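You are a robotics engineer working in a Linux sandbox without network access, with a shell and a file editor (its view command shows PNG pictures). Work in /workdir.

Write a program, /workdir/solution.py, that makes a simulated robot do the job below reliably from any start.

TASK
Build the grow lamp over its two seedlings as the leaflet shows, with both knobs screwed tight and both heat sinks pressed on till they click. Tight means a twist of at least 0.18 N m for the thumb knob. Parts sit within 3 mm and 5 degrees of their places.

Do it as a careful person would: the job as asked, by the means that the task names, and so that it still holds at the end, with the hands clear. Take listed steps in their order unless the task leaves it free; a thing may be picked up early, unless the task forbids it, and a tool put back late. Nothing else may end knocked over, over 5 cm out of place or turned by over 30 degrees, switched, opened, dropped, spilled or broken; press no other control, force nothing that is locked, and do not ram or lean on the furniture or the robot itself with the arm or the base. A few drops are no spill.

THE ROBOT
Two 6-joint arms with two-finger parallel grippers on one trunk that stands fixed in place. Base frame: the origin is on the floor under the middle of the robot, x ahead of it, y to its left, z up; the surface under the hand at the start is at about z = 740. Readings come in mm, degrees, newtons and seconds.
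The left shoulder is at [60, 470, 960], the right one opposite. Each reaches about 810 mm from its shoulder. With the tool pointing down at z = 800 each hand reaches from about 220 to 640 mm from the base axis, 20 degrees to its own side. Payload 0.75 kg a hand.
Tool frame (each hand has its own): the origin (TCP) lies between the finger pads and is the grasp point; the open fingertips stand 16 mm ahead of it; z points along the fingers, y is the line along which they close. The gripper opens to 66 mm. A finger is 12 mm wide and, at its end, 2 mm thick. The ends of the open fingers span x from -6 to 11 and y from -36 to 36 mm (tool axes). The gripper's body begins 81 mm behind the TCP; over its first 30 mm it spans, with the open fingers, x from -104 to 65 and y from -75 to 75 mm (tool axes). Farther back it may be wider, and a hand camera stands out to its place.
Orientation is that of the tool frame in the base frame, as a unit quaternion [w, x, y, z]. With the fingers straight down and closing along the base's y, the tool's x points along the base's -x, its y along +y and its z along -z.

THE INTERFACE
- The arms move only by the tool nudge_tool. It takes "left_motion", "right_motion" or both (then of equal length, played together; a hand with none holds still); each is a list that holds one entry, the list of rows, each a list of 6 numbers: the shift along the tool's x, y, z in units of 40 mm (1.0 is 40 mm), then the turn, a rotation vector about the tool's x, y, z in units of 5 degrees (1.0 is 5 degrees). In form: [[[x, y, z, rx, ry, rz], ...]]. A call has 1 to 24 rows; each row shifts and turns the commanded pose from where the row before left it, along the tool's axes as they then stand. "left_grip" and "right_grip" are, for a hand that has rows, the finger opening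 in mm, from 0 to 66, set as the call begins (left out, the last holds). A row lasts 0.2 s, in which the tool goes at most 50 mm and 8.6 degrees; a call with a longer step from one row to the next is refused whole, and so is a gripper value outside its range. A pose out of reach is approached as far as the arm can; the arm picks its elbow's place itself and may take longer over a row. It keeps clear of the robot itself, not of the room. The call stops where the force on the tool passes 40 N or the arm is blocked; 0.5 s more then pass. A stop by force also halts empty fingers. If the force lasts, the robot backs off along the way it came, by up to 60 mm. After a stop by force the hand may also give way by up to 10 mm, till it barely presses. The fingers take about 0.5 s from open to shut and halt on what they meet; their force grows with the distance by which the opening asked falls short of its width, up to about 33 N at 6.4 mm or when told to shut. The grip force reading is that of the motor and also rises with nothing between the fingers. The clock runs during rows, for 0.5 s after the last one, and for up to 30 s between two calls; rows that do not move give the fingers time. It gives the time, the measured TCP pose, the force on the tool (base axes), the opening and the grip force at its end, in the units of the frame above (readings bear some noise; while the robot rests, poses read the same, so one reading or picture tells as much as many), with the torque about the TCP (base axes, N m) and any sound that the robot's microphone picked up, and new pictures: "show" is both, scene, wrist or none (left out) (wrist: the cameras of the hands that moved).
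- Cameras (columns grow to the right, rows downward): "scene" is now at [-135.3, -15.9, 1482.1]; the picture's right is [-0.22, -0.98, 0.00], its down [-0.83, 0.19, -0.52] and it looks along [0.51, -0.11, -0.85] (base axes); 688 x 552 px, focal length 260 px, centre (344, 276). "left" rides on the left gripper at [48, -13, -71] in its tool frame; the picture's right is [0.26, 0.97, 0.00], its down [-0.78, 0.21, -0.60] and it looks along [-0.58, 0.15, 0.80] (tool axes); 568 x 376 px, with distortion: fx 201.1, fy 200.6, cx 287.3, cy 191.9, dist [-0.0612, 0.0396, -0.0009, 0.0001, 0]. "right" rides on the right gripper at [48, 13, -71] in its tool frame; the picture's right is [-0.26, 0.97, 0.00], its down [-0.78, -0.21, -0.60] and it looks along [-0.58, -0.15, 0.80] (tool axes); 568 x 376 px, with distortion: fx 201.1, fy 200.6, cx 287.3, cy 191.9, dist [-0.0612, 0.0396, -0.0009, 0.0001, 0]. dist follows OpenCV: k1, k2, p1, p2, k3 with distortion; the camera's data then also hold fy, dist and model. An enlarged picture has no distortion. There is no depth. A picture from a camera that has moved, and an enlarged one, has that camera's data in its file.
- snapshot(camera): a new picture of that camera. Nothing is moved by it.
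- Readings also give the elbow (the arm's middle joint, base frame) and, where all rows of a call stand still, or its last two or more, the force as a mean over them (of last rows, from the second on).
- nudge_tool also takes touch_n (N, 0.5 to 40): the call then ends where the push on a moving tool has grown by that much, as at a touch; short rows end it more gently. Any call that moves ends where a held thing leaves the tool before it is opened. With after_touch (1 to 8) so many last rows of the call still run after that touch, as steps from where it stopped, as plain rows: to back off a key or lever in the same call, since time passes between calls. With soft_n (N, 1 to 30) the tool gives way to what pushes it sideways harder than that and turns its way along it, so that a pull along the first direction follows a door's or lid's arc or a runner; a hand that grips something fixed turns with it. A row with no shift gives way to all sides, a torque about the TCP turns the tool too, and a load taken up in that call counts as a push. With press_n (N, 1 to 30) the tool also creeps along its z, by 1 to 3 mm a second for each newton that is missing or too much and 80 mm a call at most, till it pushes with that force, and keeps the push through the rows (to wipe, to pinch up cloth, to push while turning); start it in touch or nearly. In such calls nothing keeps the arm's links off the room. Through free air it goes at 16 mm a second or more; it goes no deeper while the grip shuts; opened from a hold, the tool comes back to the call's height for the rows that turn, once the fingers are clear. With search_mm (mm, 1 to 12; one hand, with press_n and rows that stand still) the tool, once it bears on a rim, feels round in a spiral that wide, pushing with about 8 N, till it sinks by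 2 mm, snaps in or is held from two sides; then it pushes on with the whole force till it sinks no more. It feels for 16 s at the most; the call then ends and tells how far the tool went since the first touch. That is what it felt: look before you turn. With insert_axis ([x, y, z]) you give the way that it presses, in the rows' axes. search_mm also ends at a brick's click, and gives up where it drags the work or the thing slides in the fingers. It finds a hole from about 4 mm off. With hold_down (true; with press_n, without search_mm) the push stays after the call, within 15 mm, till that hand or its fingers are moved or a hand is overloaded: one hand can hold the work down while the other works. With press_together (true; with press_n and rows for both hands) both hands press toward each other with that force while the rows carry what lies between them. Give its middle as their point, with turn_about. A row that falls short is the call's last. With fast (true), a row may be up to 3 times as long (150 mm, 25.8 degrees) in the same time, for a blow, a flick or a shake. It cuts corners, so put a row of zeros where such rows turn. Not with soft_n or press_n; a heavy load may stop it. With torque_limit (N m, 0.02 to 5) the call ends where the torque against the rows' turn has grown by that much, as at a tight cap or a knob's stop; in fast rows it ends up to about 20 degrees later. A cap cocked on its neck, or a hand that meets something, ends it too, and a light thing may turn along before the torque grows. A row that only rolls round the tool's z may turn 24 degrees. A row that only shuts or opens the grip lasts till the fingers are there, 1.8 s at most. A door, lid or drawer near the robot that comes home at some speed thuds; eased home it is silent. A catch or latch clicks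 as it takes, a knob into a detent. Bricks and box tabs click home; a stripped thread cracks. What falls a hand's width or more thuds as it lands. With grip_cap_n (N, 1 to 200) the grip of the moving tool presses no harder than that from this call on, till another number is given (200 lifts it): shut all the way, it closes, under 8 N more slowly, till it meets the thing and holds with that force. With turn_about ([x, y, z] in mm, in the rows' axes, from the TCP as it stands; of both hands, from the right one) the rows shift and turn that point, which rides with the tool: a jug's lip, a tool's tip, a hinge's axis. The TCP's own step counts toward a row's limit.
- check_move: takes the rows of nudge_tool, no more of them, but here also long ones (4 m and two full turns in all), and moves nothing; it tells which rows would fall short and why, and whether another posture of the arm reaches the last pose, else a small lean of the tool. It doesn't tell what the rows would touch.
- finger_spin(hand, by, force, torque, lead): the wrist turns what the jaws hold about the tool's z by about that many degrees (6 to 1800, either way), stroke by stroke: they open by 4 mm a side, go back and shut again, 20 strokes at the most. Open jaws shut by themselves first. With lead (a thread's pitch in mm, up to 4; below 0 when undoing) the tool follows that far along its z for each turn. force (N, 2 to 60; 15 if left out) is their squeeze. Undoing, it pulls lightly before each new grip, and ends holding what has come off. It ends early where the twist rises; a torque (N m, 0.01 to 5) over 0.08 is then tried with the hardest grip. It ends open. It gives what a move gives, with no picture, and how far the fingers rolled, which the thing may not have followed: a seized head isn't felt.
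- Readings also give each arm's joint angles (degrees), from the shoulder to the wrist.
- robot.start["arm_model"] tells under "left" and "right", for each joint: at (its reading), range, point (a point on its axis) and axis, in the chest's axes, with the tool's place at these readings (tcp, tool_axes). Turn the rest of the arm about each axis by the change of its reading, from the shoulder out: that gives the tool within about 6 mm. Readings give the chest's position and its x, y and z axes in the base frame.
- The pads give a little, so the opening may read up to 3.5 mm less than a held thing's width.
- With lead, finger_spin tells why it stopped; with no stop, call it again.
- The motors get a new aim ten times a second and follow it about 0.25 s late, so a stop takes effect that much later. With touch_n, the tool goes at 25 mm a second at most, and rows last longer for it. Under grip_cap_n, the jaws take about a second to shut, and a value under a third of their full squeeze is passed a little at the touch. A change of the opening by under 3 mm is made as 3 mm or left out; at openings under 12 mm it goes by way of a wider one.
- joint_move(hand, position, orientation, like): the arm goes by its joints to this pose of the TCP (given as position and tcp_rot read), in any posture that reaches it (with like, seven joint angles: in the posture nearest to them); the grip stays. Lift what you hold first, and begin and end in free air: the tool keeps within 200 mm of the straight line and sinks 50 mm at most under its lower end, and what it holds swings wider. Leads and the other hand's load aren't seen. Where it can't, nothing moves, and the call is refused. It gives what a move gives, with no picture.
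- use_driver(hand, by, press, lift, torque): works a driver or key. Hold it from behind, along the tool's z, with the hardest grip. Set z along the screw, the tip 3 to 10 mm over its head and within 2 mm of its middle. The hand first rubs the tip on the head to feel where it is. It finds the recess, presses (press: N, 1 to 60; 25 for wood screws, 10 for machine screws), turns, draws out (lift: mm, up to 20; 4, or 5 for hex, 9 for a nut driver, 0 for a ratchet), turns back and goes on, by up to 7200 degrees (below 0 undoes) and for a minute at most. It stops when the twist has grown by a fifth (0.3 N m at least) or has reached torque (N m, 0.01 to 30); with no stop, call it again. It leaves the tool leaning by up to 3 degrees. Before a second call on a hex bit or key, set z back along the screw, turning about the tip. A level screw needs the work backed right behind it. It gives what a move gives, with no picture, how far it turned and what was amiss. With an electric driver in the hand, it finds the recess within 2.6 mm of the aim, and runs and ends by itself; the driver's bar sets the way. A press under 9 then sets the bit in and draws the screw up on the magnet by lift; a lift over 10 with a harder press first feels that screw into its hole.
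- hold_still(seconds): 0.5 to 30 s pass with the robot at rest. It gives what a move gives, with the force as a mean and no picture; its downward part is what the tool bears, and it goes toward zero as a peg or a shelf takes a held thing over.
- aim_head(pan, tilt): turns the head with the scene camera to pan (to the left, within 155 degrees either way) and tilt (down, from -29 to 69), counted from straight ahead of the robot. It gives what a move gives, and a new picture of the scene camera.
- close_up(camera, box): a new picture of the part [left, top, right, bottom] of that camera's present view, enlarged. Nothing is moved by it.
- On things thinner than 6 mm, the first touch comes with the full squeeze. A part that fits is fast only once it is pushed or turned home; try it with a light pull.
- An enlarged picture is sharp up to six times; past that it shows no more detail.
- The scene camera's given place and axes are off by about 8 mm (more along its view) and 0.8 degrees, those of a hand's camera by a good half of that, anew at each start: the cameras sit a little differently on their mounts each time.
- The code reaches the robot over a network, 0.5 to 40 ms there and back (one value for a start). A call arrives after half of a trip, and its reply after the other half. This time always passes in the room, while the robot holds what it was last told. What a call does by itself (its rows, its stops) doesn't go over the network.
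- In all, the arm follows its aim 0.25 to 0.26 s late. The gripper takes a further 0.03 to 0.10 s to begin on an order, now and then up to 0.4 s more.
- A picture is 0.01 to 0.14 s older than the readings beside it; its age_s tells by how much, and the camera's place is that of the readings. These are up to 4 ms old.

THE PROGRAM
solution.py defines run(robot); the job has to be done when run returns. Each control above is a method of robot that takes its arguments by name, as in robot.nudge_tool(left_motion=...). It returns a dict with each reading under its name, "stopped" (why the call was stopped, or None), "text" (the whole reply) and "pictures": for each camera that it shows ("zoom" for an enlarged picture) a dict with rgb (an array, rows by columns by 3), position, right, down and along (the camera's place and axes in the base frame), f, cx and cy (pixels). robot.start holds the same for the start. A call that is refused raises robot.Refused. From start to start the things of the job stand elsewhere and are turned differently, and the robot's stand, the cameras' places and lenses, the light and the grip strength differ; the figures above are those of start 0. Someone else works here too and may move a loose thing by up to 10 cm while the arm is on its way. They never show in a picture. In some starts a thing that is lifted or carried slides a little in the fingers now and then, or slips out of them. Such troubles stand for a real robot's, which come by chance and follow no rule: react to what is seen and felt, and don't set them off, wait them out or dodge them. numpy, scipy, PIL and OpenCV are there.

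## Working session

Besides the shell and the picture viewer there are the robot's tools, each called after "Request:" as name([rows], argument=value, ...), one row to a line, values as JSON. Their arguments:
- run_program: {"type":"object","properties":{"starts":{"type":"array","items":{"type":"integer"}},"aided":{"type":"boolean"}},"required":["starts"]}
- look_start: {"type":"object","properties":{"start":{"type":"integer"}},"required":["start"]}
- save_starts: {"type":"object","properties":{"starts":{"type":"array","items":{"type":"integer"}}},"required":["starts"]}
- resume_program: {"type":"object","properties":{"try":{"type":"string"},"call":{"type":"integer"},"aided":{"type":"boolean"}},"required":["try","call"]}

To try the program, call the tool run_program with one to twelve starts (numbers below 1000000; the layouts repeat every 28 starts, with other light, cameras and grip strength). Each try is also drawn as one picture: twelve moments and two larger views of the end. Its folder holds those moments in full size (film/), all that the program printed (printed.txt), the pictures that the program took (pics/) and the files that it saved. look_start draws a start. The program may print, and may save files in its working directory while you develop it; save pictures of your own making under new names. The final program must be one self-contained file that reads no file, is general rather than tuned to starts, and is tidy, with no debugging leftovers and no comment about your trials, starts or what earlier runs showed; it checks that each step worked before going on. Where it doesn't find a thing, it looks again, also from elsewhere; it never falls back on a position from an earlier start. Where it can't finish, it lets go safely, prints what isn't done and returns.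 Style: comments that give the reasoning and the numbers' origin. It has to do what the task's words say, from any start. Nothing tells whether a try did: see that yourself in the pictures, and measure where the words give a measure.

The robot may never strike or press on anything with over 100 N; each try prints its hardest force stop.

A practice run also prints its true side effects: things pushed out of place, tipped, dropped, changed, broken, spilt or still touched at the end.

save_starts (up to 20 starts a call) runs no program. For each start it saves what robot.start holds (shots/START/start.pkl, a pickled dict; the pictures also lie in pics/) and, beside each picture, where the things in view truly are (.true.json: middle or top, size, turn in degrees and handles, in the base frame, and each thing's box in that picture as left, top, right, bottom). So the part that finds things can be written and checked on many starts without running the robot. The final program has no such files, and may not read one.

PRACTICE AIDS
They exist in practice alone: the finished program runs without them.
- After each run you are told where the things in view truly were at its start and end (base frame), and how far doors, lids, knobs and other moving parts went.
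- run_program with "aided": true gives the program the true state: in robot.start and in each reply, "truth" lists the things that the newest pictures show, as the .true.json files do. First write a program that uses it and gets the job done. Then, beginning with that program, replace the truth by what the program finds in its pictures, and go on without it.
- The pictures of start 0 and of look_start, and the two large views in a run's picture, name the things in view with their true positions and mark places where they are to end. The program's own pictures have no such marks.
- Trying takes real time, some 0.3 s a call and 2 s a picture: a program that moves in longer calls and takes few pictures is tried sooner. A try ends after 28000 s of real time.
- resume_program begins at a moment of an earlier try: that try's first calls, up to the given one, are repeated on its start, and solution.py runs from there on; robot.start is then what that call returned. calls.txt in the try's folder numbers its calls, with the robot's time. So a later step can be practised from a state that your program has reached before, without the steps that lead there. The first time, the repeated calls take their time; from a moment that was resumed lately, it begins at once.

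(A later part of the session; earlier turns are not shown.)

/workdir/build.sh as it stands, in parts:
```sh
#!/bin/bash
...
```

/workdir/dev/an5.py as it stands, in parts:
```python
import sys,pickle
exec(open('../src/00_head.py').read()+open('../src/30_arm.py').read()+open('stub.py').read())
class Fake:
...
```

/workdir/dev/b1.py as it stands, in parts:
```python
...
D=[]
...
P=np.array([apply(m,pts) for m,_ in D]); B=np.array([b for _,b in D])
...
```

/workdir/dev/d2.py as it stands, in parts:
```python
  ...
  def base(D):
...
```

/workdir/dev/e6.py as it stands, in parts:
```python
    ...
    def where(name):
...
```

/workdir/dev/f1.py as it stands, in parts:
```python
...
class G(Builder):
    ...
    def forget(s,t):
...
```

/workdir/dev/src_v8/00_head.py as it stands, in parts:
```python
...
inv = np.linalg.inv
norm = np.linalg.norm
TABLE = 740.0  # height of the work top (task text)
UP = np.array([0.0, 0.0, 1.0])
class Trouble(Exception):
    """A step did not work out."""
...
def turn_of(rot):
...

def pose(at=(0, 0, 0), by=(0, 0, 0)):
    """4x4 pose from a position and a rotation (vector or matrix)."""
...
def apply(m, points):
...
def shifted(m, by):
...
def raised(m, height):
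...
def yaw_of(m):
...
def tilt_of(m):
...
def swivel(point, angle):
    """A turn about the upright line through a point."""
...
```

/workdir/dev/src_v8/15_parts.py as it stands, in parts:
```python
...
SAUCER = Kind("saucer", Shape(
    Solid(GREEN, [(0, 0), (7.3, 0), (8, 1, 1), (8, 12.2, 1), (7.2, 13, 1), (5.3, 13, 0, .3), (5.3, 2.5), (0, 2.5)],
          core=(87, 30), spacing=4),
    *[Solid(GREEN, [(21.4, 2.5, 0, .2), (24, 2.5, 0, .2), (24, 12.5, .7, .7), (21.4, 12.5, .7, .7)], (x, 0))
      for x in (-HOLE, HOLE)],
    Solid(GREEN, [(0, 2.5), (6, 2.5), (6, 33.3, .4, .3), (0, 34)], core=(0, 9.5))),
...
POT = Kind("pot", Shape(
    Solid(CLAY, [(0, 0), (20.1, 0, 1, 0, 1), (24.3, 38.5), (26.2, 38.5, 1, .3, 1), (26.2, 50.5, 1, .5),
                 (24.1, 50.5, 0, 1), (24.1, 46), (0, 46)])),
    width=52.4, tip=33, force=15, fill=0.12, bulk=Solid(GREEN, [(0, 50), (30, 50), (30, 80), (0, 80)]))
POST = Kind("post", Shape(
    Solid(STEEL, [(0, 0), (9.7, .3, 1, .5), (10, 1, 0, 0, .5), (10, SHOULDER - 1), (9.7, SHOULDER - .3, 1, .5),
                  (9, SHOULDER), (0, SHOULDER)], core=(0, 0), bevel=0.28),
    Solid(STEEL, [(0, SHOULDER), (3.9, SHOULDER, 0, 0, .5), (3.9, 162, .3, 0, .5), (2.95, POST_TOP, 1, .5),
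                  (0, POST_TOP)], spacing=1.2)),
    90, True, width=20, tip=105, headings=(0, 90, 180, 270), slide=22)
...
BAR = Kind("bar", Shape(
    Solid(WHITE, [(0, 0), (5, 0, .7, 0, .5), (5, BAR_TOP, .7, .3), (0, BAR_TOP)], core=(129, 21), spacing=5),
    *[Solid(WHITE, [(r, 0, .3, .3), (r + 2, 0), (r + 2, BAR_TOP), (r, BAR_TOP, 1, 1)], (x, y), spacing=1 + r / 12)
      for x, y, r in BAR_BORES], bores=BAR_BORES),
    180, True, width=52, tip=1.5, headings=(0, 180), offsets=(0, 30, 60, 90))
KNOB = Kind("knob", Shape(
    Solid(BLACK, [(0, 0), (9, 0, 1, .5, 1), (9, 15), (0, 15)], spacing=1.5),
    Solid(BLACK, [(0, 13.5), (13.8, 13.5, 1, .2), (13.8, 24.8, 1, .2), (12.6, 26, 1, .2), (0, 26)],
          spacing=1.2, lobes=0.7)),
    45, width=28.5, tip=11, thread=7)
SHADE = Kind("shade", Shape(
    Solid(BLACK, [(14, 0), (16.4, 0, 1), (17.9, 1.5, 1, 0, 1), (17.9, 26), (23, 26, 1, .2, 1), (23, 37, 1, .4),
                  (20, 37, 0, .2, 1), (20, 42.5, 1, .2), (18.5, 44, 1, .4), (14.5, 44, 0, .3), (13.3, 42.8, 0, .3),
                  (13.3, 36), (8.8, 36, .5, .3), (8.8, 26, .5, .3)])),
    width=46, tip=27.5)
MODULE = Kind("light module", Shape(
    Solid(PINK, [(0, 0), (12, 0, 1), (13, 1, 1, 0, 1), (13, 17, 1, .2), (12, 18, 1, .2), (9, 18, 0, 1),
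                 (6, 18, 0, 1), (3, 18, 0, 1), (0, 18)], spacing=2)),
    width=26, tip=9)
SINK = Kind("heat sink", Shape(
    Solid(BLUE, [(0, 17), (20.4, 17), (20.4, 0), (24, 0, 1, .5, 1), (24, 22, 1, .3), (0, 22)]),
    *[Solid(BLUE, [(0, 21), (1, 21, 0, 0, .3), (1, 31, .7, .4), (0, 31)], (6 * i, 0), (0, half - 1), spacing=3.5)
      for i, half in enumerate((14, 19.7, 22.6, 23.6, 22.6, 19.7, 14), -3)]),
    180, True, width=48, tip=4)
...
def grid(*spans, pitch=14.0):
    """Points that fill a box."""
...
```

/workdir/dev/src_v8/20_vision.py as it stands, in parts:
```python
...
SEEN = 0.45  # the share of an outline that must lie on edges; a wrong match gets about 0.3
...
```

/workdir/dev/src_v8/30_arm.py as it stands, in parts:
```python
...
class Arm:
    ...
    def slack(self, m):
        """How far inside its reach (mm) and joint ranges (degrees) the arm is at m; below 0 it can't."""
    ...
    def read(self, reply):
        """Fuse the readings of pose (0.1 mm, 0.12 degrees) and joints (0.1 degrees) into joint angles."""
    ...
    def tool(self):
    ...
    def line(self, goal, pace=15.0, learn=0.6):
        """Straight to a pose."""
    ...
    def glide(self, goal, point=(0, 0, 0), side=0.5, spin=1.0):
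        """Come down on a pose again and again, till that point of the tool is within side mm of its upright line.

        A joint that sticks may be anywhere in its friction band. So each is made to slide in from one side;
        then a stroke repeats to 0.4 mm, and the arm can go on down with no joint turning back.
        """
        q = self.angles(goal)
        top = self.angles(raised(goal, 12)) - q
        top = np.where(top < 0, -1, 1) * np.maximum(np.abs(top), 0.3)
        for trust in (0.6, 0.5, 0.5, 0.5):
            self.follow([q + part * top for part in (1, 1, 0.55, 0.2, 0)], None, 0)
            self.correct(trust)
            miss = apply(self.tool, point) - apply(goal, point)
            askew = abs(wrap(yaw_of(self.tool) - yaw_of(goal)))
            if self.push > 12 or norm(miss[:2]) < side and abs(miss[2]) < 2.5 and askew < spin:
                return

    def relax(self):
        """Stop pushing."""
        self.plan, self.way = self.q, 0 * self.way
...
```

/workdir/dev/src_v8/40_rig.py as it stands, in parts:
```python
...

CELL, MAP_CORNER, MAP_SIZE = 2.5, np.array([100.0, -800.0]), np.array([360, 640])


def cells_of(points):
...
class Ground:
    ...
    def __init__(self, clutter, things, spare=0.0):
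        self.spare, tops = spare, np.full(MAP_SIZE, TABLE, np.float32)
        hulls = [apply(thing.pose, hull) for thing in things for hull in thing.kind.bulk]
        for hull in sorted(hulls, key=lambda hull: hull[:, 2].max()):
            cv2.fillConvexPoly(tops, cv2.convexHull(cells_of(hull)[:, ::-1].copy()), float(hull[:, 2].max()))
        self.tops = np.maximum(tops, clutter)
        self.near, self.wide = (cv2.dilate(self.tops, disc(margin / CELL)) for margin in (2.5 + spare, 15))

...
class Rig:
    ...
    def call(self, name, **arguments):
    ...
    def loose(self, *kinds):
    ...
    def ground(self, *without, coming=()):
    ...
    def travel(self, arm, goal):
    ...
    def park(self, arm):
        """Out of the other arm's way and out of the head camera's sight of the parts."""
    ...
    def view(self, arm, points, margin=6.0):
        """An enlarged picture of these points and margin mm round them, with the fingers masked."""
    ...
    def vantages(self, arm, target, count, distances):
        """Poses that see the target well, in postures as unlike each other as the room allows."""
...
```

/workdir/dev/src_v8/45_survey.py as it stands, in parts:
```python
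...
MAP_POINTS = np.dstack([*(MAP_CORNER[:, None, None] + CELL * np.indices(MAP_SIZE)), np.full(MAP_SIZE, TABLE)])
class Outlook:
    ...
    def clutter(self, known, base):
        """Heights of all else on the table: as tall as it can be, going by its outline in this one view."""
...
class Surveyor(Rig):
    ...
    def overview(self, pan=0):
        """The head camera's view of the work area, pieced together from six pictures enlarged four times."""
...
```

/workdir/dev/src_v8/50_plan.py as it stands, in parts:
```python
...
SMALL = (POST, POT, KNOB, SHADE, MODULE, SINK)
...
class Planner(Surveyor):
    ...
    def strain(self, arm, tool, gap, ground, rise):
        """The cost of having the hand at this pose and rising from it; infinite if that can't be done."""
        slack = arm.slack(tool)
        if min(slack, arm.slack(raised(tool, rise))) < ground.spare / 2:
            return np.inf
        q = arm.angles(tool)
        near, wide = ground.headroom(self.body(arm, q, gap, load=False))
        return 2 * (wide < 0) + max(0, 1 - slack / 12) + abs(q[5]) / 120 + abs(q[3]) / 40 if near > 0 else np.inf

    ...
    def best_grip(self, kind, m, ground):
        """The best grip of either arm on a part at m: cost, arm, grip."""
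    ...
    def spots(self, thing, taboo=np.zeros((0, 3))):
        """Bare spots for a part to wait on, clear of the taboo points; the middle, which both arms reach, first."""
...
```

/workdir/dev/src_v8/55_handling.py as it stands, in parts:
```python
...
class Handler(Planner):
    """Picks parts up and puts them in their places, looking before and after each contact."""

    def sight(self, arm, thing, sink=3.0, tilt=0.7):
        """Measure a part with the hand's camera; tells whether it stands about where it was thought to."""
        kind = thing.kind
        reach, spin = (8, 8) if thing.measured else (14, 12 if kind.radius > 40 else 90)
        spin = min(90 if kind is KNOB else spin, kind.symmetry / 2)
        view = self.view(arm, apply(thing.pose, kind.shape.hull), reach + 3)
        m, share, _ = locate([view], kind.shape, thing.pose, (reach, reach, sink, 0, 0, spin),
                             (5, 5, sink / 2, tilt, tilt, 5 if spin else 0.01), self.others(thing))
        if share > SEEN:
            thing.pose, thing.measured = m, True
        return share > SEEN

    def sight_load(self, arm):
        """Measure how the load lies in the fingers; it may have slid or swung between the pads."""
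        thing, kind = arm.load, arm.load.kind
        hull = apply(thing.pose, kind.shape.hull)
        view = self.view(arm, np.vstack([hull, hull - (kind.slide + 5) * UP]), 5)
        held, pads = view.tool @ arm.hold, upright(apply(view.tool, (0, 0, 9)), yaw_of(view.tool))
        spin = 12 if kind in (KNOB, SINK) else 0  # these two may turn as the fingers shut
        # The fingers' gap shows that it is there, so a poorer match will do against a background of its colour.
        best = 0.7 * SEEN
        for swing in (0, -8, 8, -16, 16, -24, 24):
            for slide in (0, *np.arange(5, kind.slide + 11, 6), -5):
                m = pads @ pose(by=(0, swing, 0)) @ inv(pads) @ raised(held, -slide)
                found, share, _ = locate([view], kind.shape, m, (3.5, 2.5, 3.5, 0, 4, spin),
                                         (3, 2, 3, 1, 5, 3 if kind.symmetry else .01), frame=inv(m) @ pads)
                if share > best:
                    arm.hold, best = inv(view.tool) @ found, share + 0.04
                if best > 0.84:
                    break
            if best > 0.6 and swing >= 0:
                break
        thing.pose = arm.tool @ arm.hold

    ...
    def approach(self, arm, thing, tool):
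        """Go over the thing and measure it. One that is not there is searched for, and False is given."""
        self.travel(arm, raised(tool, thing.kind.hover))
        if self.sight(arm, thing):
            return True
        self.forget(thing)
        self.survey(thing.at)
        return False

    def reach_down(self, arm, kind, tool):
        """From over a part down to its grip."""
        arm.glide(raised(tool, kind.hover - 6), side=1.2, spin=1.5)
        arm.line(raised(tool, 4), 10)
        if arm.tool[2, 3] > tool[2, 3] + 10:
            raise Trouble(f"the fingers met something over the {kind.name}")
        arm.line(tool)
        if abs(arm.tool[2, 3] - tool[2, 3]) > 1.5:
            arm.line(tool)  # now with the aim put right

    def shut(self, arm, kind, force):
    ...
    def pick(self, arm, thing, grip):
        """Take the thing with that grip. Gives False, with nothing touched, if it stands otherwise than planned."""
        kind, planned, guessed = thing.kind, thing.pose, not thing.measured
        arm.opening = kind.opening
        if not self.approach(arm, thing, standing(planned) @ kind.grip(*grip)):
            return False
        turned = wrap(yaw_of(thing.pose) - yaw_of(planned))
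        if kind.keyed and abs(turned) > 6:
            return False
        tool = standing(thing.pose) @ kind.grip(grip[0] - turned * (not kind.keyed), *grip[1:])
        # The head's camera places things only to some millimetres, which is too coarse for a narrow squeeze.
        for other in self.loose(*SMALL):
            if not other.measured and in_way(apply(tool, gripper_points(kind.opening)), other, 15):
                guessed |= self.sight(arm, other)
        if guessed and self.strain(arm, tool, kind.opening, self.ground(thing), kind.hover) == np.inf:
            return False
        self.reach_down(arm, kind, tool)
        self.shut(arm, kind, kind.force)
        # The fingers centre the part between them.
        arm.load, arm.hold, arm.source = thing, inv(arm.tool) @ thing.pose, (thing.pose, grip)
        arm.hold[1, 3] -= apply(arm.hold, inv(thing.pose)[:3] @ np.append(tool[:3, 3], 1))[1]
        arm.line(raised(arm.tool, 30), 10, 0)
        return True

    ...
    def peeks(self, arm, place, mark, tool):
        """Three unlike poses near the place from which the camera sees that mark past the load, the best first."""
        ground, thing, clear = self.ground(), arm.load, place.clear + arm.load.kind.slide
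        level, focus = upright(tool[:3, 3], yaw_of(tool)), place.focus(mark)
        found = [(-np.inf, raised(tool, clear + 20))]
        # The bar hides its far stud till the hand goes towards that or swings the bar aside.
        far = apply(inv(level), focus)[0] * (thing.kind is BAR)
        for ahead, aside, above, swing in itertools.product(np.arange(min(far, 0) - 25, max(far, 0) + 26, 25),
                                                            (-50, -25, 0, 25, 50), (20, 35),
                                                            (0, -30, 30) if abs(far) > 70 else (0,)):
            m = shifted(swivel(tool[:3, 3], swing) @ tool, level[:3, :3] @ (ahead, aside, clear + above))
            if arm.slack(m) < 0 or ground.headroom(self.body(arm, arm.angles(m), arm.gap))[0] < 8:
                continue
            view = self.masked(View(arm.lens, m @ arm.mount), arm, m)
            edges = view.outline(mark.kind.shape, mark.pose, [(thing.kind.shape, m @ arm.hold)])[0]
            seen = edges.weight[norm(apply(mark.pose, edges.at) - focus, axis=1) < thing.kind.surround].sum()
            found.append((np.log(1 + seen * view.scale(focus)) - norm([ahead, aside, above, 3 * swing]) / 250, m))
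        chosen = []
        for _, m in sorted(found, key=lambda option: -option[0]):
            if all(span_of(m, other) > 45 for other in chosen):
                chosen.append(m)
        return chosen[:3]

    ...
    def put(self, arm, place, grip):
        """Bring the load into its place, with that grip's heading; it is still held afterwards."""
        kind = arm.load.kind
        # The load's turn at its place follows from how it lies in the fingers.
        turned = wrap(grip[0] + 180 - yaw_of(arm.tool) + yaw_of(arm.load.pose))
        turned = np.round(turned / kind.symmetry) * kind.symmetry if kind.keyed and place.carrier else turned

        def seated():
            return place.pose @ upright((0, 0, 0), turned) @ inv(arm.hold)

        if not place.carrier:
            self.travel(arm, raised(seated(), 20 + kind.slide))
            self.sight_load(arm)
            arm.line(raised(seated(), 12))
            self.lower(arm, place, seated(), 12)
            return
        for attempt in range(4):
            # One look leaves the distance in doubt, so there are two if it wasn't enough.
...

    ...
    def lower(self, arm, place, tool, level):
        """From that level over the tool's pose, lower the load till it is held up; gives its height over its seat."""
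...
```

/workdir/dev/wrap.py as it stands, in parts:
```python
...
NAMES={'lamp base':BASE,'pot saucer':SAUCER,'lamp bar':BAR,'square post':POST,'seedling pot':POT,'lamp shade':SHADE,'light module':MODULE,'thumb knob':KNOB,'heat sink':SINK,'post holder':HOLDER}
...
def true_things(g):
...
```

```bash
cd /workdir; cat >> dev/b1.py <<'E'
print('----')
for z in (830,835,840,845,850):
  for x in (175,180,185,190,200,210):
    f=((P[...,2]<z)&(P[...,0]<x)).any(1)
    print(z,x,'missed',(B&~f).sum(),'false',(f&~B).sum(),end=' | ')
  print()
f=((P[...,2]<840)&(P[...,0]<185)).any(1)
for i in np.where(B&~f)[0]:
    m=D[i][0]; print(m[:3,3].round(),round(yaw_of(m)),round(180-tilt_of(m)))
E
python3 dev/b1.py | sed -n '/----/,$p'
```

```text
----
830 175 missed 105 false 51 | 830 180 missed 58 false 71 | 830 185 missed 39 false 141 | 830 190 missed 37 false 193 | 830 200 missed 37 false 351 | 830 210 missed 36 false 498 | 
835 175 missed 70 false 70 | 835 180 missed 30 false 101 | 835 185 missed 23 false 186 | 835 190 missed 22 false 234 | 835 200 missed 22 false 399 | 835 210 missed 21 false 562 | 
840 175 missed 27 false 96 | 840 180 missed 7 false 151 | 840 185 missed 4 false 234 | 840 190 missed 4 false 308 | 840 200 missed 4 false 470 | 840 210 missed 3 false 634 | 
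845 175 missed 16 false 141 | 845 180 missed 4 false 217 | 845 185 missed 3 false 294 | 845 190 missed 3 false 370 | 845 200 missed 3 false 538 | 845 210 missed 2 false 706 | 
850 175 missed 10 false 189 | 850 180 missed 2 false 265 | 850 185 missed 1 false 365 | 850 190 missed 1 false 426 | 850 200 missed 1 false 605 | 850 210 missed 0 false 769 | 
[203. 393. 857.] 104 15
[179.   7. 853.] 11 30
[233. 381. 787.] -2 0
[210. 385. 858.] -131 30
```

```bash
cd /workdir; cat dev/show.py | head -40; grep -n "post" runs/031_start49/out.txt | sed -n 1,30p | cut -c1-170
```

```text
# show.py run i j k... : overlays of fits
exec(open('/workdir/dev/base.py').read()); exec(src('15'))
KINDS={k.name:k for k in (BASE,SAUCER,BAR,POST,POT,SHADE,MODULE,KNOB,SINK,HOLDER)}
def rundir(r): return sorted(glob.glob(ROOT+'runs/%s*'%r))[0]
def fits(run): return pickle.load(open(rundir(run)+'/fits.pkl','rb'))
def view_of(d):
    v=View(dict(rgb=cv2.imdecode(d['png'],1),f=d['f'],cx=d['middle'][0]+.5,cy=d['middle'][1]+.5),d['camera']); v.blocked=cv2.imdecode(d['blocked'],0); v.tool=d['tool']; return v
def others_of(d): return [(KINDS[k].shape,m) for k,m in d['others']]
def picture(d,m=None,label='',crop=False):
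    im=draw(view_of(d),[(KINDS[d['kind']].shape,d['result'][0] if m is None else m)],2,.6,others_of(d),crop); cv2.putText(im,label,(5,30),0,1,(0,0,255),2); return im
def grid_sheet(ims,cols=3,w=500,name='a'):
    h=w*376//568; S=np.zeros((-(-len(ims)//cols)*h,cols*w,3),np.uint8)
    for i,im in enumerate(ims):
        s=min(w/im.shape[1],h/im.shape[0]); im=cv2.resize(im,None,fx=s,fy=s,interpolation=cv2.INTER_AREA)[:h,:w]; S[i//cols*h:i//cols*h+im.shape[0],i%cols*w:i%cols*w+im.shape[1]]=im
    cv2.imwrite(ROOT+'pics/%s.png'%name,S)
if __name__=='__main__':
    F=fits(sys.argv[1]); I=list(map(int,sys.argv[2:])); ims=[picture(F[i],label='%d %.2f'%(i,F[i]['result'][1])) for i in I]
    grid_sheet(ims,*((2,720) if len(I)<=4 else (3,500)))
1:   9     8 stock#1 gone () new (saucer[291  58 740],bar[527  12 740],post holder[499 211 740],post[529 208 750],post[465 211 750],pot[489 292 740],pot[289 240 740],heat
45:  46    95 stock#2 gone () new (saucer[303  50 740],bar[543   1 740],post holder[514 203 740],post[547 200 750],post[481 204 750],pot[503 283 740],pot[301 234 740],hea
112:  99   185     fit#55 post 0.92 [546.03 200.82 750.  ] yaw 85.7 tilt 0.0 d [ 0.8  0.7  0.   0.   0.  -1.1]
113: 100   185     fit#56 post 0.90 [489.7 197.6 750. ] yaw 124.3 tilt 0.1 d [-5.7 -9.4  0.   0.1  0.  37.7]
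215: 183   327 mount post place[438 100 754]
216: 183   327   plan post[546 201 750] place[438 100 754] -> (0.60,L,(270,0,0),place[438 100 754],(270,0,0))
217: 183   327   plan post[490 198 750] place[438 100 754] -> (0.95,L,(270,0,0),place[438 100 754],(270,0,0))
218: 183   327   pick L post[546 201 750] (270,0,0)
219: 187   341     fit#75 post 0.88 [545.06 201.17 750.41] yaw 88.3 tilt 0.3 d [ 0.3  1.   0.4  0.3 -0.1  2.6]
226: 194   352     fit#76 post 0.92 [463.77  98.45 818.86] yaw 85.5 tilt 0.3 d [-0.2  0.7 -0.5  0.1  0.5 -1. ]
239: 206   365   let_go L post
242: 210   370     fit#78 post 0.87 [435.2   98.34 754.58] yaw 86.2 tilt 1.0 d [-0.2  3.4  0.1  1.1  0.  -0.3]
243: 210   370   sits L post[435  98 755] place[437 100 755] -> True
246: 210   370 mount post place[ 422 -135  755]
247: 210   370   plan post[490 198 750] place[ 422 -135  755] -> (6.88,L,(180,0,0),spot[300   0 740],(270,0,0))
248: 210   370   pick L post[490 198 750] (180,0,0)
249: 212   375     fit#79 post 0.67 [480.31 203.19 750.15] yaw 125.8 tilt 0.5 d [9.9 4.6 0.2 0.3 0.2 1.4]
254: 216   382     TROUBLE the fingers shut to 27.0 mm on the post
261: 228   393   plan post[480 203 750] place[ 422 -135  755] -> (6.86,L,(180,0,0),spot[300   0 740],(270,0,0))
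262: 228   393   pick L post[480 203 750] (180,0,0)
263: 230   401     fit#80 post 0.65 [480.17 203.27 749.85] yaw 118.0 tilt 0.5 d [ 0.1  0.1 -0.3  0.1 -0.1 -7.8]
265: 230   401   plan post[480 203 750] place[ 422 -135  755] -> (6.93,L,(180,0,0),spot[300   0 740],(270,0,0))
266: 230   401   pick L post[480 203 750] (180,0,0)
267: 232   404     fit#81 post 0.70 [480.54 204.08 749.29] yaw 110.1 tilt 0.2 d [ 0.5 -0.7 -0.5 -0.3 -0.4 -7.9]
269: 232   404   plan post[481 204 749] place[ 422 -135  755] -> (6.99,L,(180,0,0),spot[300   0 740],(270,0,0))
270: 232   404   pick L post[481 204 749] (180,0,0)
271: 234   408     fit#82 post 0.82 [480.75 204.28 749.56] yaw 93.4 tilt 0.1 d [  0.1  -0.3   0.3  -0.1   0.  -16.7]
273: 234   408   plan post[481 204 750] place[ 422 -135  755] -> (7.03,L,(270,0,0),spot[300   0 740],(270,0,0))
274: 234   408   pick L post[481 204 750] (270,0,0)
275: 236   414     fit#83 post 0.88 [480.53 205.1  749.43] yaw 89.4 tilt 0.2 d [ 0.8  0.2 -0.1  0.1 -0.1 -4. ]
```

```bash
cd /workdir; python3 - <<'E'
import re
def sub(f,a,b):
    s=open('src/'+f).read(); assert s.count(a)==1,(f,a,s.count(a)); open('src/'+f,'w').write(s.replace(a,b))
# 1 false swing
sub('55_handling.py',"""                if share > best:
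                    arm.hold, best = inv(view.tool) @ found, share + 0.04
""","""                # A swing is rare, and it fits part of a round outline by chance: it must match clearly better.
                share -= 0.008 * max(0, norm(turn_of(inv(held[:3, :3]) @ found[:3, :3])[:2]) - 3)
                if share > best:
                    arm.hold, best = inv(view.tool) @ found, share + 0.04
""")
# 2 checks
sub('30_arm.py',"""            if self.push > 12 or norm(miss[:2]) < side and abs(miss[2]) < 2.5 and askew < spin:
                return
""","""            if self.push > 12 or norm(miss[:2]) < side and abs(miss[2]) < 2.5 and askew < spin:
                break
        if norm(miss[:2]) > 6:
            raise Trouble(f"the {self.name} hand does not get to its place")
""")
sub('55_handling.py',"""            self.lower(arm, place, seated(), 12)
            return
""","""            if self.lower(arm, place, seated(), 12) > 7:
                self.clutter[norm(MAP_POINTS - place.at, axis=2) < 20] = TABLE + 30
                raise Trouble(f"the {kind.name} does not come down on the table")
            return
""")
# 3 stand
sub('40_rig.py',"""np.array([360, 640])
""","""np.array([360, 640])
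STAND_FRONT, STAND_TOP = 182.0, 842.0  # the robot's own base plate, as far as check_move keeps the hands off it
""")
sub('40_rig.py',"""        self.tops = np.maximum(tops, clutter)
""","""        tops[:int((STAND_FRONT - MAP_CORNER[0]) / CELL)] = STAND_TOP
        self.tops = np.maximum(tops, clutter)
""")
# 4 peeks
sub('55_handling.py',"""        # The bar hides its far stud till the hand goes towards that or swings the bar aside.
        far = apply(inv(level), focus)[0] * (thing.kind is BAR)
        for ahead, aside, above, swing in itertools.product(np.arange(min(far, 0) - 25, max(far, 0) + 26, 25),
                                                            (-50, -25, 0, 25, 50), (20, 35),
                                                            (0, -30, 30) if abs(far) > 70 else (0,)):
            m = shifted(swivel(tool[:3, 3], swing) @ tool, level[:3, :3] @ (ahead, aside, clear + above))
""","""        # The bar hides its far stud till the hand goes towards that or swings the bar aside.
        # The camera of a leant hand looks nearly level, and sees what is below only from farther back.
        far, lean = apply(inv(level), focus)[0] * (thing.kind is BAR), 180 - tilt_of(tool)
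        backs = np.arange(min(far, 0) - 25, max(far, 2 * lean) + 26, 25)
        for back, aside, above, swing in itertools.product(backs, (-50, -25, 0, 25, 50), (20, 35),
                                                           (0, -30, 30) if abs(far) > 70 else (0,)):
            m = shifted(swivel(tool[:3, 3], swing) @ tool, level[:3, :3] @ (back, aside, clear + above))
""")
sub('55_handling.py',"norm([ahead, aside, above, 3 * swing])","norm([back, aside, above, 3 * swing])")
# 5 thresholds
sub('55_handling.py',"def sight(self, arm, thing, sink=3.0, tilt=0.7):","def sight(self, arm, thing, sink=3.0, tilt=0.7, least=SEEN):")
sub('55_handling.py',"""        if share > SEEN:
            thing.pose, thing.measured = m, True
        return share > SEEN
""","""        if share > least:
            thing.pose, thing.measured = m, True
        return share > least
""")
sub('55_handling.py',"""        if self.sight(arm, thing):
            return True
        self.forget(thing)
""","""        # A long part that was shifted along itself still matches in part, so a fair match counts only where
        # the part has just been searched for.
        sought, self.sought = self.sought, None
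        if self.sight(arm, thing, least=SEEN + 0.2 * (thing.kind in (SAUCER, BAR, POST) and thing.kind is not sought)):
            return True
        self.sought = thing.kind
        self.forget(thing)
""")
sub('55_handling.py','''looking before and after each contact."""
''','''looking before and after each contact."""

    sought = None
''')
# 6 posts from the side
sub('55_handling.py',"""too coarse for a narrow squeeze.
        for other in self.loose(*SMALL):
""","""too coarse for a narrow squeeze.
        # A post is left out: from the side, its turn and its distance can't be told apart.
        for other in self.loose(POT, KNOB, SHADE, MODULE, SINK):
""")
# 7 near stretch
sub('55_handling.py',"""        if arm.tool[2, 3] > tool[2, 3] + 10:
            raise Trouble(f"the fingers met something over the {kind.name}")
        arm.line(tool)
        if abs(arm.tool[2, 3] - tool[2, 3]) > 1.5:
            arm.line(tool)  # now with the aim put right
""","""        # A stretched arm may stay this high by friction alone. Each further move puts the aim more right.
        for _ in range(3):
            if arm.tool[2, 3] > tool[2, 3] + 10 and arm.push > 9:
                break
            arm.line(tool)
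            if abs(arm.tool[2, 3] - tool[2, 3]) < 1.5:
                break
        if arm.tool[2, 3] > tool[2, 3] + 6:
            raise Trouble(f"the fingers met something over the {kind.name}")
""")
sub('50_plan.py',"2 * (wide < 0) + max(0, 1 - slack / 12) +","2 * (wide < 0) + 2 * max(0, 1 - slack / 16) +")
E
cat dev/f1.py | head -80
```

```text
"""Kinematic dry run of the whole job: python3 f1.py [-v] layouts..."""
import sys,pickle,glob,json,time,traceback
ROOT='/workdir/'
exec(''.join(open(f).read() for f in sorted(glob.glob(ROOT+'src/*.py'))))
np.set_printoptions(precision=1,suppress=True,linewidth=200)
NAMES={'lamp base':BASE,'pot saucer':SAUCER,'lamp bar':BAR,'square post':POST,'seedling pot':POT,'lamp shade':SHADE,'light module':MODULE,'thumb knob':KNOB,'heat sink':SINK,'post holder':HOLDER}
class Fake:
    def __init__(s,n): s.start=pickle.load(open(ROOT+'shots/%d/start.pkl'%n,'rb'))
class S: calls=0; rows=0; out=''; turned=0; ends={}; worst=99; rng=None
def follow(a,path,pace=30.,learn=.6,**o):
    rows=a.paced(path,pace) if pace else path; S.calls+=-(-len(rows)//24); S.rows+=len(rows); who=sys._getframe(1).f_code.co_name
    sl=min(a.slack(a.true_pose(q)) for q in rows)
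    if sl<-5 and who!='press': S.out+=' [slack %.0f %s]'%(sl,sys._getframe(2).f_code.co_name)
    y=yaw_of(a.tool); q0=a.q; a.plan=np.array(rows[-1]); a.q=a.plan.copy()
    if who=='stroke' and not learn:
        S.turned=sys._getframe(1).f_locals['knob'].turned+12; a.twist=.05+.3*(S.turned>2170); S.back=12*(S.turned>2170)
    if who=='press': a.q=q0; a.rig.snapped=True
    if a.load: a.load.pose=a.tool@a.hold
    a.aim=a.chain(a.q)[2]
def grip(a,opening,force=200,rows=1):
    a.opening=float(opening); a.gap=opening or S.kind.width-1; S.calls+=1; S.rows+=4; return a.gap
Arm.follow=follow; Arm.grip=grip
class G(Builder):
    def call(s,*a,**k): pass
    def sight(s,arm,t,**k):
        if not t.measured and S.noise: t.pose=upright(t.at+S.rng.normal(0,1,3)*(2,2,0),yaw_of(t.pose)+S.rng.normal(0,2 if t.kind.radius>40 else 8))
        if t.kind is KNOB and sys._getframe(1).f_code.co_name=='stroke': t.pose=t.pose@upright((0,0,0),S.back)
        t.measured=True; return True
    def sight_load(s,arm): pass
    def sight_mark(s,arm,place,mark,kind,earlier=()):
        view=s.masked(View(arm.lens,arm.tool@arm.mount),arm,arm.tool); focus=place.focus(mark)
        e=view.outline(mark.kind.shape,mark.pose,s.others(mark))[0]; w=e.weight[norm(apply(mark.pose,e.at)-focus,axis=1)<kind.surround].sum()
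        if w<14: S.out+='(w%d)'%w
        return view if w>8 else None
    def tap(s,arm,place,tool):
        h=Builder.tap(s,arm,place,tool); return h if not arm.load.kind.thread else 10 if norm((tool@arm.hold-place.pose)[:2,3])>3 else 6.5
    def sits(s,arm,t,place): t.pose=shifted(t.pose,(0,0,place.pose[2,3]-t.at[2])); return True
    def survey(s,near):
        for a in s.arms: s.park(a)
    def forget(s,t):
        if t.kind is KNOB: Builder.forget(s,t)
    def press(s,*a):
        S.out+=' press:%s%d'%(s.best_grip(FINS,a[0].pose,s.ground(a[0]))[1].name[0],s.best_grip(FINS,a[0].pose,s.ground(a[0]))[2][1]); return Builder.press(s,*a)
    def drags(s,*a):
        for o in Builder.drags(s,*a): S.ends[id(o[2])]=o; yield o
    def drag(s,bar,arm,tools):
        m=S.ends[id(tools)][3]; S.out+=' drag:%s%d'%(arm.name[0],10*len(tools)-20); p=bar.pose; Builder.drag(s,bar,arm,tools); bar.pose=m; bar.measured=False
    def screw(s,knob,place):
        n=S.calls; r=Builder.screw(s,knob,place); S.out+='/%s%.0f:%d'%(s.active.name[0],180-tilt_of(s.active.tool),S.calls-n)+('DOUBT' if s.doubts else ''); return r
    def pick(s,arm,t,grip):
        S.kind=t.kind; S.out+=' %s:%s%d'%(t.kind.name.split()[-1][:3],arm.name[0],grip[1])+('@%d'%grip[2] if grip[2] else '')
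        r=Builder.pick(s,arm,t,grip); S.out+='' if r else '?'; return r
    def put(s,arm,place,grip):
        S.out+='' if place.carrier else '>'; Builder.put(s,arm,place,grip)
    def route(s,arm,goal):
        try: return Builder.route(s,arm,goal)
        except Trouble: S.fail=(s,arm,goal); pickle.dump((arm.name,arm.q,goal),open('/tmp/route.pkl','wb')); raise
    def recover(s): raise RuntimeError
def world(n,seed=0):
    g=G(Fake(n)); T=json.load(open(ROOT+'shots/%d/pics/000_scene.true.json'%n))['things']; S.rng=np.random.default_rng(seed+n); S.noise=seed>0
    g.things=[Thing(NAMES[t['name']],upright((*t['centre'][:2],t['foot_top_z'][0]),t['yaw'])) for t in T if t['name'] in NAMES]
    if not g.all(HOLDER):
        P=g.all(POST); d=P[1].at-P[0].at; g.things.append(Thing(HOLDER,upright((*(P[0].at+d/2)[:2],TABLE),np.degrees(np.arctan2(d[1],d[0]))-90)))
    g.base=B=g.all(BASE)[0]; B.fitted=True; g.clutter,g.table=pickle.load(open(ROOT+'dev/clutter28.pkl','rb'))[n]
    if S.noise:
        for a in g.arms: a.zero=S.rng.normal(0,1,6)*(.5,.4,.4,1.5,1,1.5)
    return g
if __name__=='__main__':
  seed=int(sys.argv[1])
  for n in map(int,sys.argv[2:]):
    g=world(n,seed); S.calls=S.rows=0; S.out='%2d'%n; t0=time.time()
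    if g.missing(): S.out+=' MISSING %s'%[k.name for k in g.missing()]
    try:
        for a in g.arms: g.park(a)
        g.build(); g.withdraw()
    except RuntimeError: S.out+=' XXX'
    except Exception as e: S.out+=' XXX '+(str(e) if isinstance(e,Trouble) else traceback.format_exc())
    print(S.out,'| %d calls %d rows %.0fs'%(S.calls,S.rows,time.time()-t0),flush=True)
```

```bash
cd /workdir/dev; export OMP_NUM_THREADS=1; (python3 f1.py 1 $(seq 0 13) > /tmp/f1a.txt 2>&1 &) ; (python3 f1.py 1 $(seq 14 27) > /tmp/f1b.txt 2>&1 &); cat st.py; grep -n "slipped\|TROUBLE\|stock#" ../runs/031_start57/out.txt ../runs/031_start43/out.txt | cut -c1-200 | head -30
```

```text
exec(open('/workdir/dev/ld.py').read())
ims=[cv2.imdecode(pickle.load(open(ROOT+'runs/'+p,'rb'))['rgb'],1)[...,::-1] for p in sys.argv[1:]]
ims=[cv2.resize(im,(1400,int(1400*im.shape[0]/im.shape[1]))) if len(ims)==1 else cv2.resize(im,(1000,int(1000*im.shape[0]/im.shape[1]))) for im in ims]
cv2.imwrite(ROOT+'pics/a.png',np.vstack(ims))
../runs/031_start57/out.txt:1:   9     8 stock#1 gone () new (saucer[339  25 740],bar[573  69 740],post holder[555 257 740],post[590 258 750],post[523 255 750],pot[598 327 740],pot[323 220 740],heat s
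../runs/031_start57/out.txt:45:  47    94 stock#2 gone () new (saucer[328  20 740],bar[557  66 740],post holder[537 251 740],post[570 252 750],post[505 248 750],pot[578 319 740],pot[310 213 740],heat 
../runs/031_start57/out.txt:88:  78   149     TROUBLE the pot slipped out of the fingers
../runs/031_start57/out.txt:92:  88   157       stock#3 gone () new () missing (pot)
../runs/031_start57/out.txt:96:  90   164       stock#4 gone () new () missing (pot)
../runs/031_start57/out.txt:103:  93   173       stock#5 gone () new (pot[403 228 740]) missing ()
../runs/031_start57/out.txt:110: 104   190       stock#6 gone () new () missing (pot)
../runs/031_start57/out.txt:114: 106   194       stock#7 gone () new () missing (pot)
../runs/031_start57/out.txt:119: 108   198       stock#8 gone () new () missing (pot)
../runs/031_start57/out.txt:126: 111   207       stock#9 gone () new () missing (pot)
../runs/031_start57/out.txt:129: 114   216       stock#10 gone () new () missing (pot)
../runs/031_start57/out.txt:132: 116   220       stock#11 gone () new () missing (pot)
../runs/031_start57/out.txt:135: 119   229       stock#12 gone () new () missing (pot)
../runs/031_start57/out.txt:140: 121   233       stock#13 gone () new () missing (pot)
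../runs/031_start57/out.txt:143: 125   243       stock#14 gone () new () missing (pot)
../runs/031_start57/out.txt:146: 128   252       stock#15 gone () new () missing (pot)
../runs/031_start57/out.txt:183: 167   303       stock#16 gone () new () missing (pot)
../runs/031_start57/out.txt:188: 169   309       stock#17 gone () new () missing (pot)
../runs/031_start57/out.txt:195: 172   319       stock#18 gone () new () missing (pot)
../runs/031_start57/out.txt:198: 175   328       stock#19 gone () new () missing (pot)
../runs/031_start57/out.txt:200: 178   338       stock#20 gone () new () missing (pot)
../runs/031_start57/out.txt:204: 181   345       stock#21 gone () new () missing (pot)
../runs/031_start57/out.txt:207: 183   349       stock#22 gone () new () missing (pot)
../runs/031_start57/out.txt:211: 186   356       stock#23 gone () new () missing (pot)
../runs/031_start57/out.txt:213: 190   366       stock#24 gone () new () missing (pot)
../runs/031_start57/out.txt:216: 193   375       stock#25 gone () new () missing (pot)
../runs/031_start57/out.txt:220: 203   383       stock#26 gone () new () missing (pot)
../runs/031_start57/out.txt:223: 205   389       stock#27 gone () new () missing (pot)
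../runs/031_start57/out.txt:228: 207   392       stock#28 gone () new () missing (pot)
../runs/031_start57/out.txt:231: 211   402       stock#29 gone () new () missing (pot)
```

```bash
cd /workdir; python3 dev/st.py 031_start57/stock_3.pkl 031_start57/stock_5.pkl; sed -n 70,90p runs/031_start57/out.txt | cut -c1-170
```

```text
  67   131     grip (32,) 32.0 0.1
  68   132     line z816.6 err [0.8 0.  0.3] [-0.  -0.1  0. ] F [-1.1, -1.0, -4.4] 32.0
  69   132     fit#47 saucer 0.71 [446.75  67.89 755.65] yaw 91.3 tilt 1.3 d [ 1.   2.2  0.5 -1.4  0.3  0.7]
  69   132   sits L saucer[447  68 756] place[448  67 754] -> True
  69   132     miss [1.3 1.5 1.2] tilt 1.3 yaw 0.7 true None
  69   132 CHECKPOINT 1 call 69
  69   132 mount pot place[446 120 758]
  69   132   plan pot[578 319 740] place[446 120 758] -> (8.40,L,(330,30,0),place[446 120 758],(225,30,0))
  69   132   plan pot[310 213 740] place[446 120 758] -> (0.19,L,(315,0,0),place[446 120 758],(225,0,0))
  69   132   pick L pot[310 213 740] (315,0,0)
  71   137     fit#48 pot 0.88 [310.54 213.91 739.68] yaw -0.0 tilt 0.1 d [ 0.5  0.6 -0.3 -0.1  0.   0. ]
  73   140     glide 2 err [-0.2 -0.2 -0.2] [-0.1  0.1 -0.1]
  74   142     line z792.7 err [-0.1  1.  -0. ] [ 0.1 -0.2  0.1] F [1.6, -0.6, 3.5] 65.9
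  75   143     line z788.7 err [-0.8  0.9 -0.2] [ 0.3 -0.1  0.1] F [0.5, 0.4, 3.2] 65.9
  76   145     grip (0, 15, 4) 51.5 13.4
  77   146     line z817.8 err [ 2.2  0.2 -0.1] [ 0.  -0.   0.2] F [-0.7, 1.7, -6.4] 51.5
  77   146   put L place[446 120 758] (225,0,0)
  78   149     !! nudge_tool stopped in row 7 (left hand): the held thing left the tool; the commanded pose is now the measured one []
  78   149     TROUBLE the pot slipped out of the fingers
  78   149   recover
  80   152     line z939.6 err [1.3 0.2 8.2] [-1.1 -1.  -0. ] F [0.7, -0.5, -6.0] 0.0
```

View /workdir/pics/a.png

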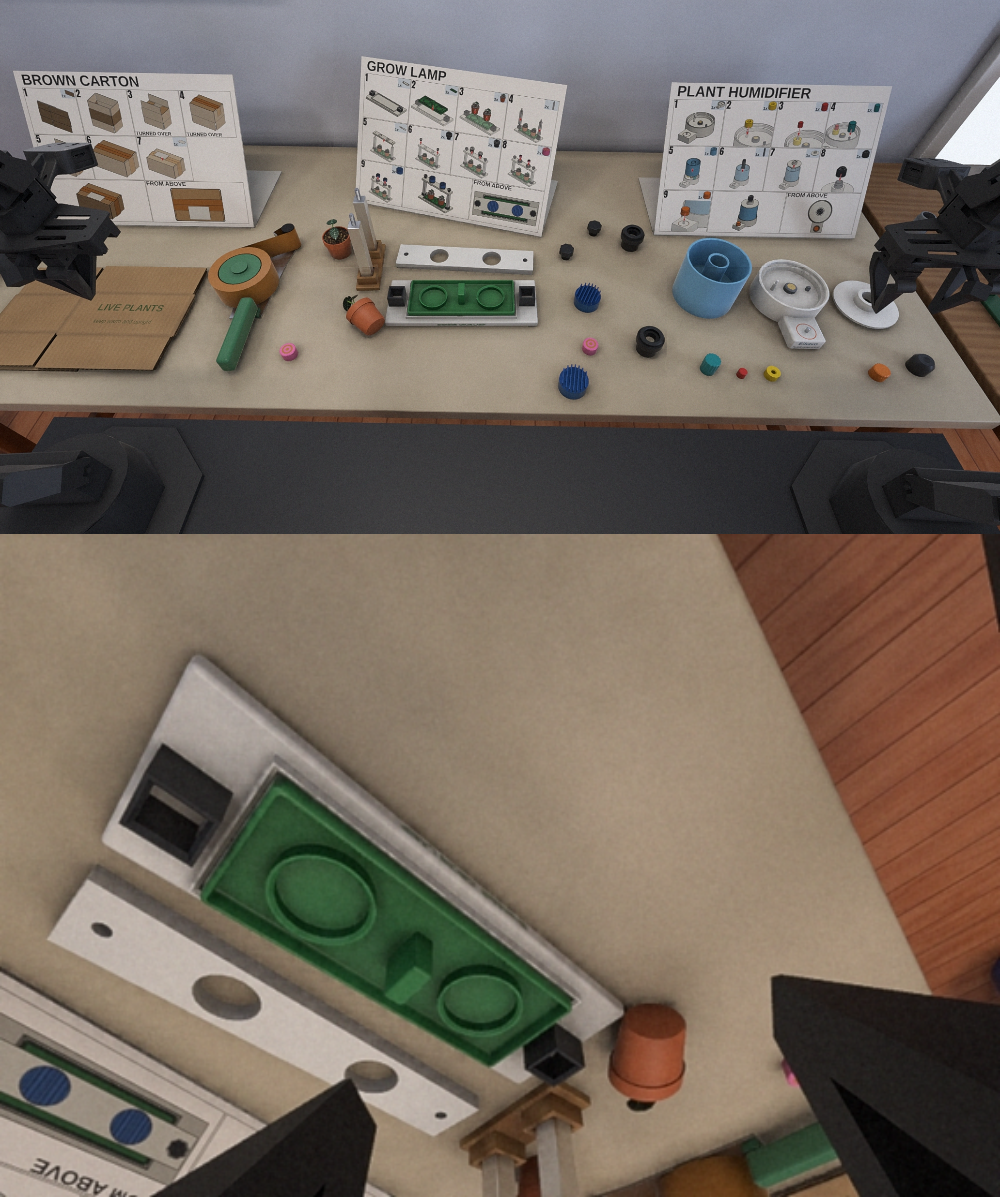

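```bash
cd /workdir; cat dev/slides.py; grep -H "slipped out" runs/0*/out.txt | grep TROUBLE | cut -c1-120; cat /tmp/f1a.txt /tmp/f1b.txt | cut -c1-260
```

```text
import re,sys,glob
# slides: large corrections of sight_load
for f in sorted(sum([glob.glob('/workdir/runs/%s_start*/out.txt'%r) for r in sys.argv[1:]],[])):
    L=open(f).read().split('\n'); held=None; out=[]; n=0
    for l in L:
        m=re.match(r' *(\d+) +(\d+) +put . \w+',l)
        p=re.match(r' *(\d+) +(\d+) +pick . ([a-z ]+)\[',l)
        if p: kind=p[3]; t0=int(p[2])
        if m: held=kind; n+=1
        if re.search(r'let_go|screw|recover',l): held=None
        q=re.match(r' *(\d+) +(\d+) +fit#\d+ ([a-z ]+) ([\d.]+) .* d \[(.*)\]',l)
        if q and q[3]==held and float(q[4])>.6:
            d=[float(x) for x in q[5].split()]
            if abs(d[2])>3.2 or abs(d[0])>4.5 or abs(d[4])>4: out.append('%s@%s(x%.0f z%.0f r%.0f)'%(held,q[1],d[0],d[2],d[4]))
        if 'left the tool' in l: out.append('DROP %s'%kind)
    print(f.split('/')[3],n,' '.join(out)[:400])
runs/019_start5/out.txt: 218   328       TROUBLE the bar slipped out of the fingers
runs/023_start3/out.txt: 172   288     TROUBLE the bar slipped out of the fingers
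runs/024_start0/out.txt: 398   557       TROUBLE the knob slipped out of the fingers
runs/024_start6/out.txt:  61   122     TROUBLE the saucer slipped out of the fingers
runs/028_start12/out.txt: 101   173     TROUBLE the pot slipped out of the fingers
runs/029_start47/out.txt: 236   393     TROUBLE the bar slipped out of the fingers
runs/030_start58/out.txt: 356   576       TROUBLE the bar slipped out of the fingers
runs/031_start42/out.txt: 686  1192     TROUBLE the shade slipped out of the fingers
runs/031_start57/out.txt:  78   149     TROUBLE the pot slipped out of the fingers
 0 sau:r0 pot:r15 pot:l10 pos:l0> pos:r0 pos:l20? pos:l20 bar:r15@60? bar:r30@60 kno:r0/r0:71 kno:r0> kno:l0/l0:71 sha:r0 sha:r20 mod:r0 mod:l15 sin:r0? sin:r0 press:r0 sin:r25? sin:r25 press:l15 | 508 calls 3443 rows 28s
 1 sau:l0 pot:l5 pot:l30 pos:l30? pos:l30 pos:l0 bar:l30@60 kno:r10/r10:108 kno:r20> kno:l0/l0:71 sha:r20 sha:r0> sha:l0 mod:l15 mod:l30 sin:r20 press:l15 sin:l15? sin:l15 press:l0 | 537 calls 3651 rows 24s
 2 sau:r0 drag:r30 pot:r15? pot:r20 pot:l0 sin:r0> pos:l0> pos:r0 pos:l5? pos:l5 bar:r20@60 kno:r0/r0:71 kno:r10> kno:l0/l0:71 sha:r0 sha:r20 mod:r0 mod:l10 sin:r0 press:r5 sin:l10 press:l10 | 533 calls 3584 rows 37s
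14 sau:l0 drag:l30 pot:l5 pot:l0? pot:l0 pos:l30 pos:l0? pos:l0 bar:l35@60 kno:r30/l30:164 kno:r15> kno:l0/l0:71 sha:r40 sha:r5> sha:l0 mod:l10 mod:l0 sin:l30 press:l15 sin:l30? sin:l25 press:l0 | 598 calls 3912 rows 27s
15 sau:l5 drag:r50 pot:l15 pot:l0 sin:r0> pos:l0> pos:r0 pos:l0 bar:r25@30? bar:r15@60 kno:r0/r0:71 kno:r0> kno:l0/l0:71 sha:r5 sha:r30 mod:l25 mod:l5 sin:r5 press:r10 sin:r30 press:l5 | 529 calls 3596 rows 37s
```

```bash
cd /workdir; cat > dev/e_drop.py <<'E'
def sync(g):
    """Toppled things become clutter."""
    T=true_things(g); return [t for t in T if t['name'] in NAMES]
def experiment(g):
    rng=np.random.default_rng(int(g.base.at[0]*10))
    for t in [t for k in (POT,SHADE,KNOB,MODULE,SINK,POST) for t in g.loose(k)]:
        try:
            for _ in range(3):
                c,*r=g.best_grip(t.kind,t.pose,g.ground(t))
                if c==np.inf or t not in g.things: break
                arm,grip=r
                if g.pick(arm,t,grip): break
            if c==np.inf or not arm.load: continue
            h=rng.uniform(60,170); lean=rng.choice([0,4,8,15])*rng.choice([-1,1]); goal=None
            for spot in sorted(g.spots(t),key=lambda s:-s[0]-rng.uniform(0,200)):
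                m=shifted(arm.tool@pose(by=(0,lean,0)),np.array(spot)+h*UP-t.at)
                if arm.slack(m)>3: goal=m; break
            if goal is None: goal=raised(arm.tool,h-30)@pose(by=(0,lean,0))
            try: g.travel(arm,goal)
            except Trouble: pass
            at=t.at.copy(); arm.load=None; arm.grip(t.kind.width+6,rows=3); g.call('hold_still',seconds=2)
            g.park(arm); T=sync(g)
            name=next(k for k,v in NAMES.items() if v is t.kind)
            x=min([x for x in T if x['name']==name],key=lambda x:norm(np.array(x['centre'][:2])-at[:2]),default=None)
            print('DROP',t.kind.name,'h %.0f lean %d'%(at[2]-TABLE,lean),x and ('tilt %s'%x['tilt'],'moved %.0f'%norm(np.array(x['centre'][:2])-at[:2]),x['centre']))
            g.things.remove(t)
            if x: g.clutter[norm(MAP_POINTS[...,:2]-x['centre'][:2],axis=2)<(t.kind.height/2+5 if x['tilt']>30 else t.kind.radius)]=x['foot_top_z'][1]
        except Trouble as e: print('T',e); arm.load=None
    o=g.overview(); v=o.view; T=sync(g); V=[v]
    x,y,_=g.base.at
    for target in grid((x-110,x-110),(y-270,y+270),(TABLE,TABLE),pitch=270):
        for arm in sorted(g.arms,key=lambda arm:norm(arm.shoulder-target))[:1]:
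            for m in g.vantages(arm,target,1,(260,320)):
                g.travel(arm,m); V.append(g.view(arm,target+grid((-150,150),(-170,170),(0,0),pitch=170)))
    pickle.dump(dict(truth=T,base=g.base.pose,things=[(t.kind.name,t.pose) for t in g.things],views=[dict(rgb=cv2.imencode('.png',v.rgb)[1],blocked=cv2.imencode('.png',v.blocked)[1],f=v.f,middle=v.middle,camera=v.camera) for v in V]),open('drops.pkl','wb'))
E
./build.sh -q dev/e_drop.py; sleep 200; cat /tmp/f1a.txt /tmp/f1b.txt | cut -c1-260 | grep -c XXX
```

```text
0
```

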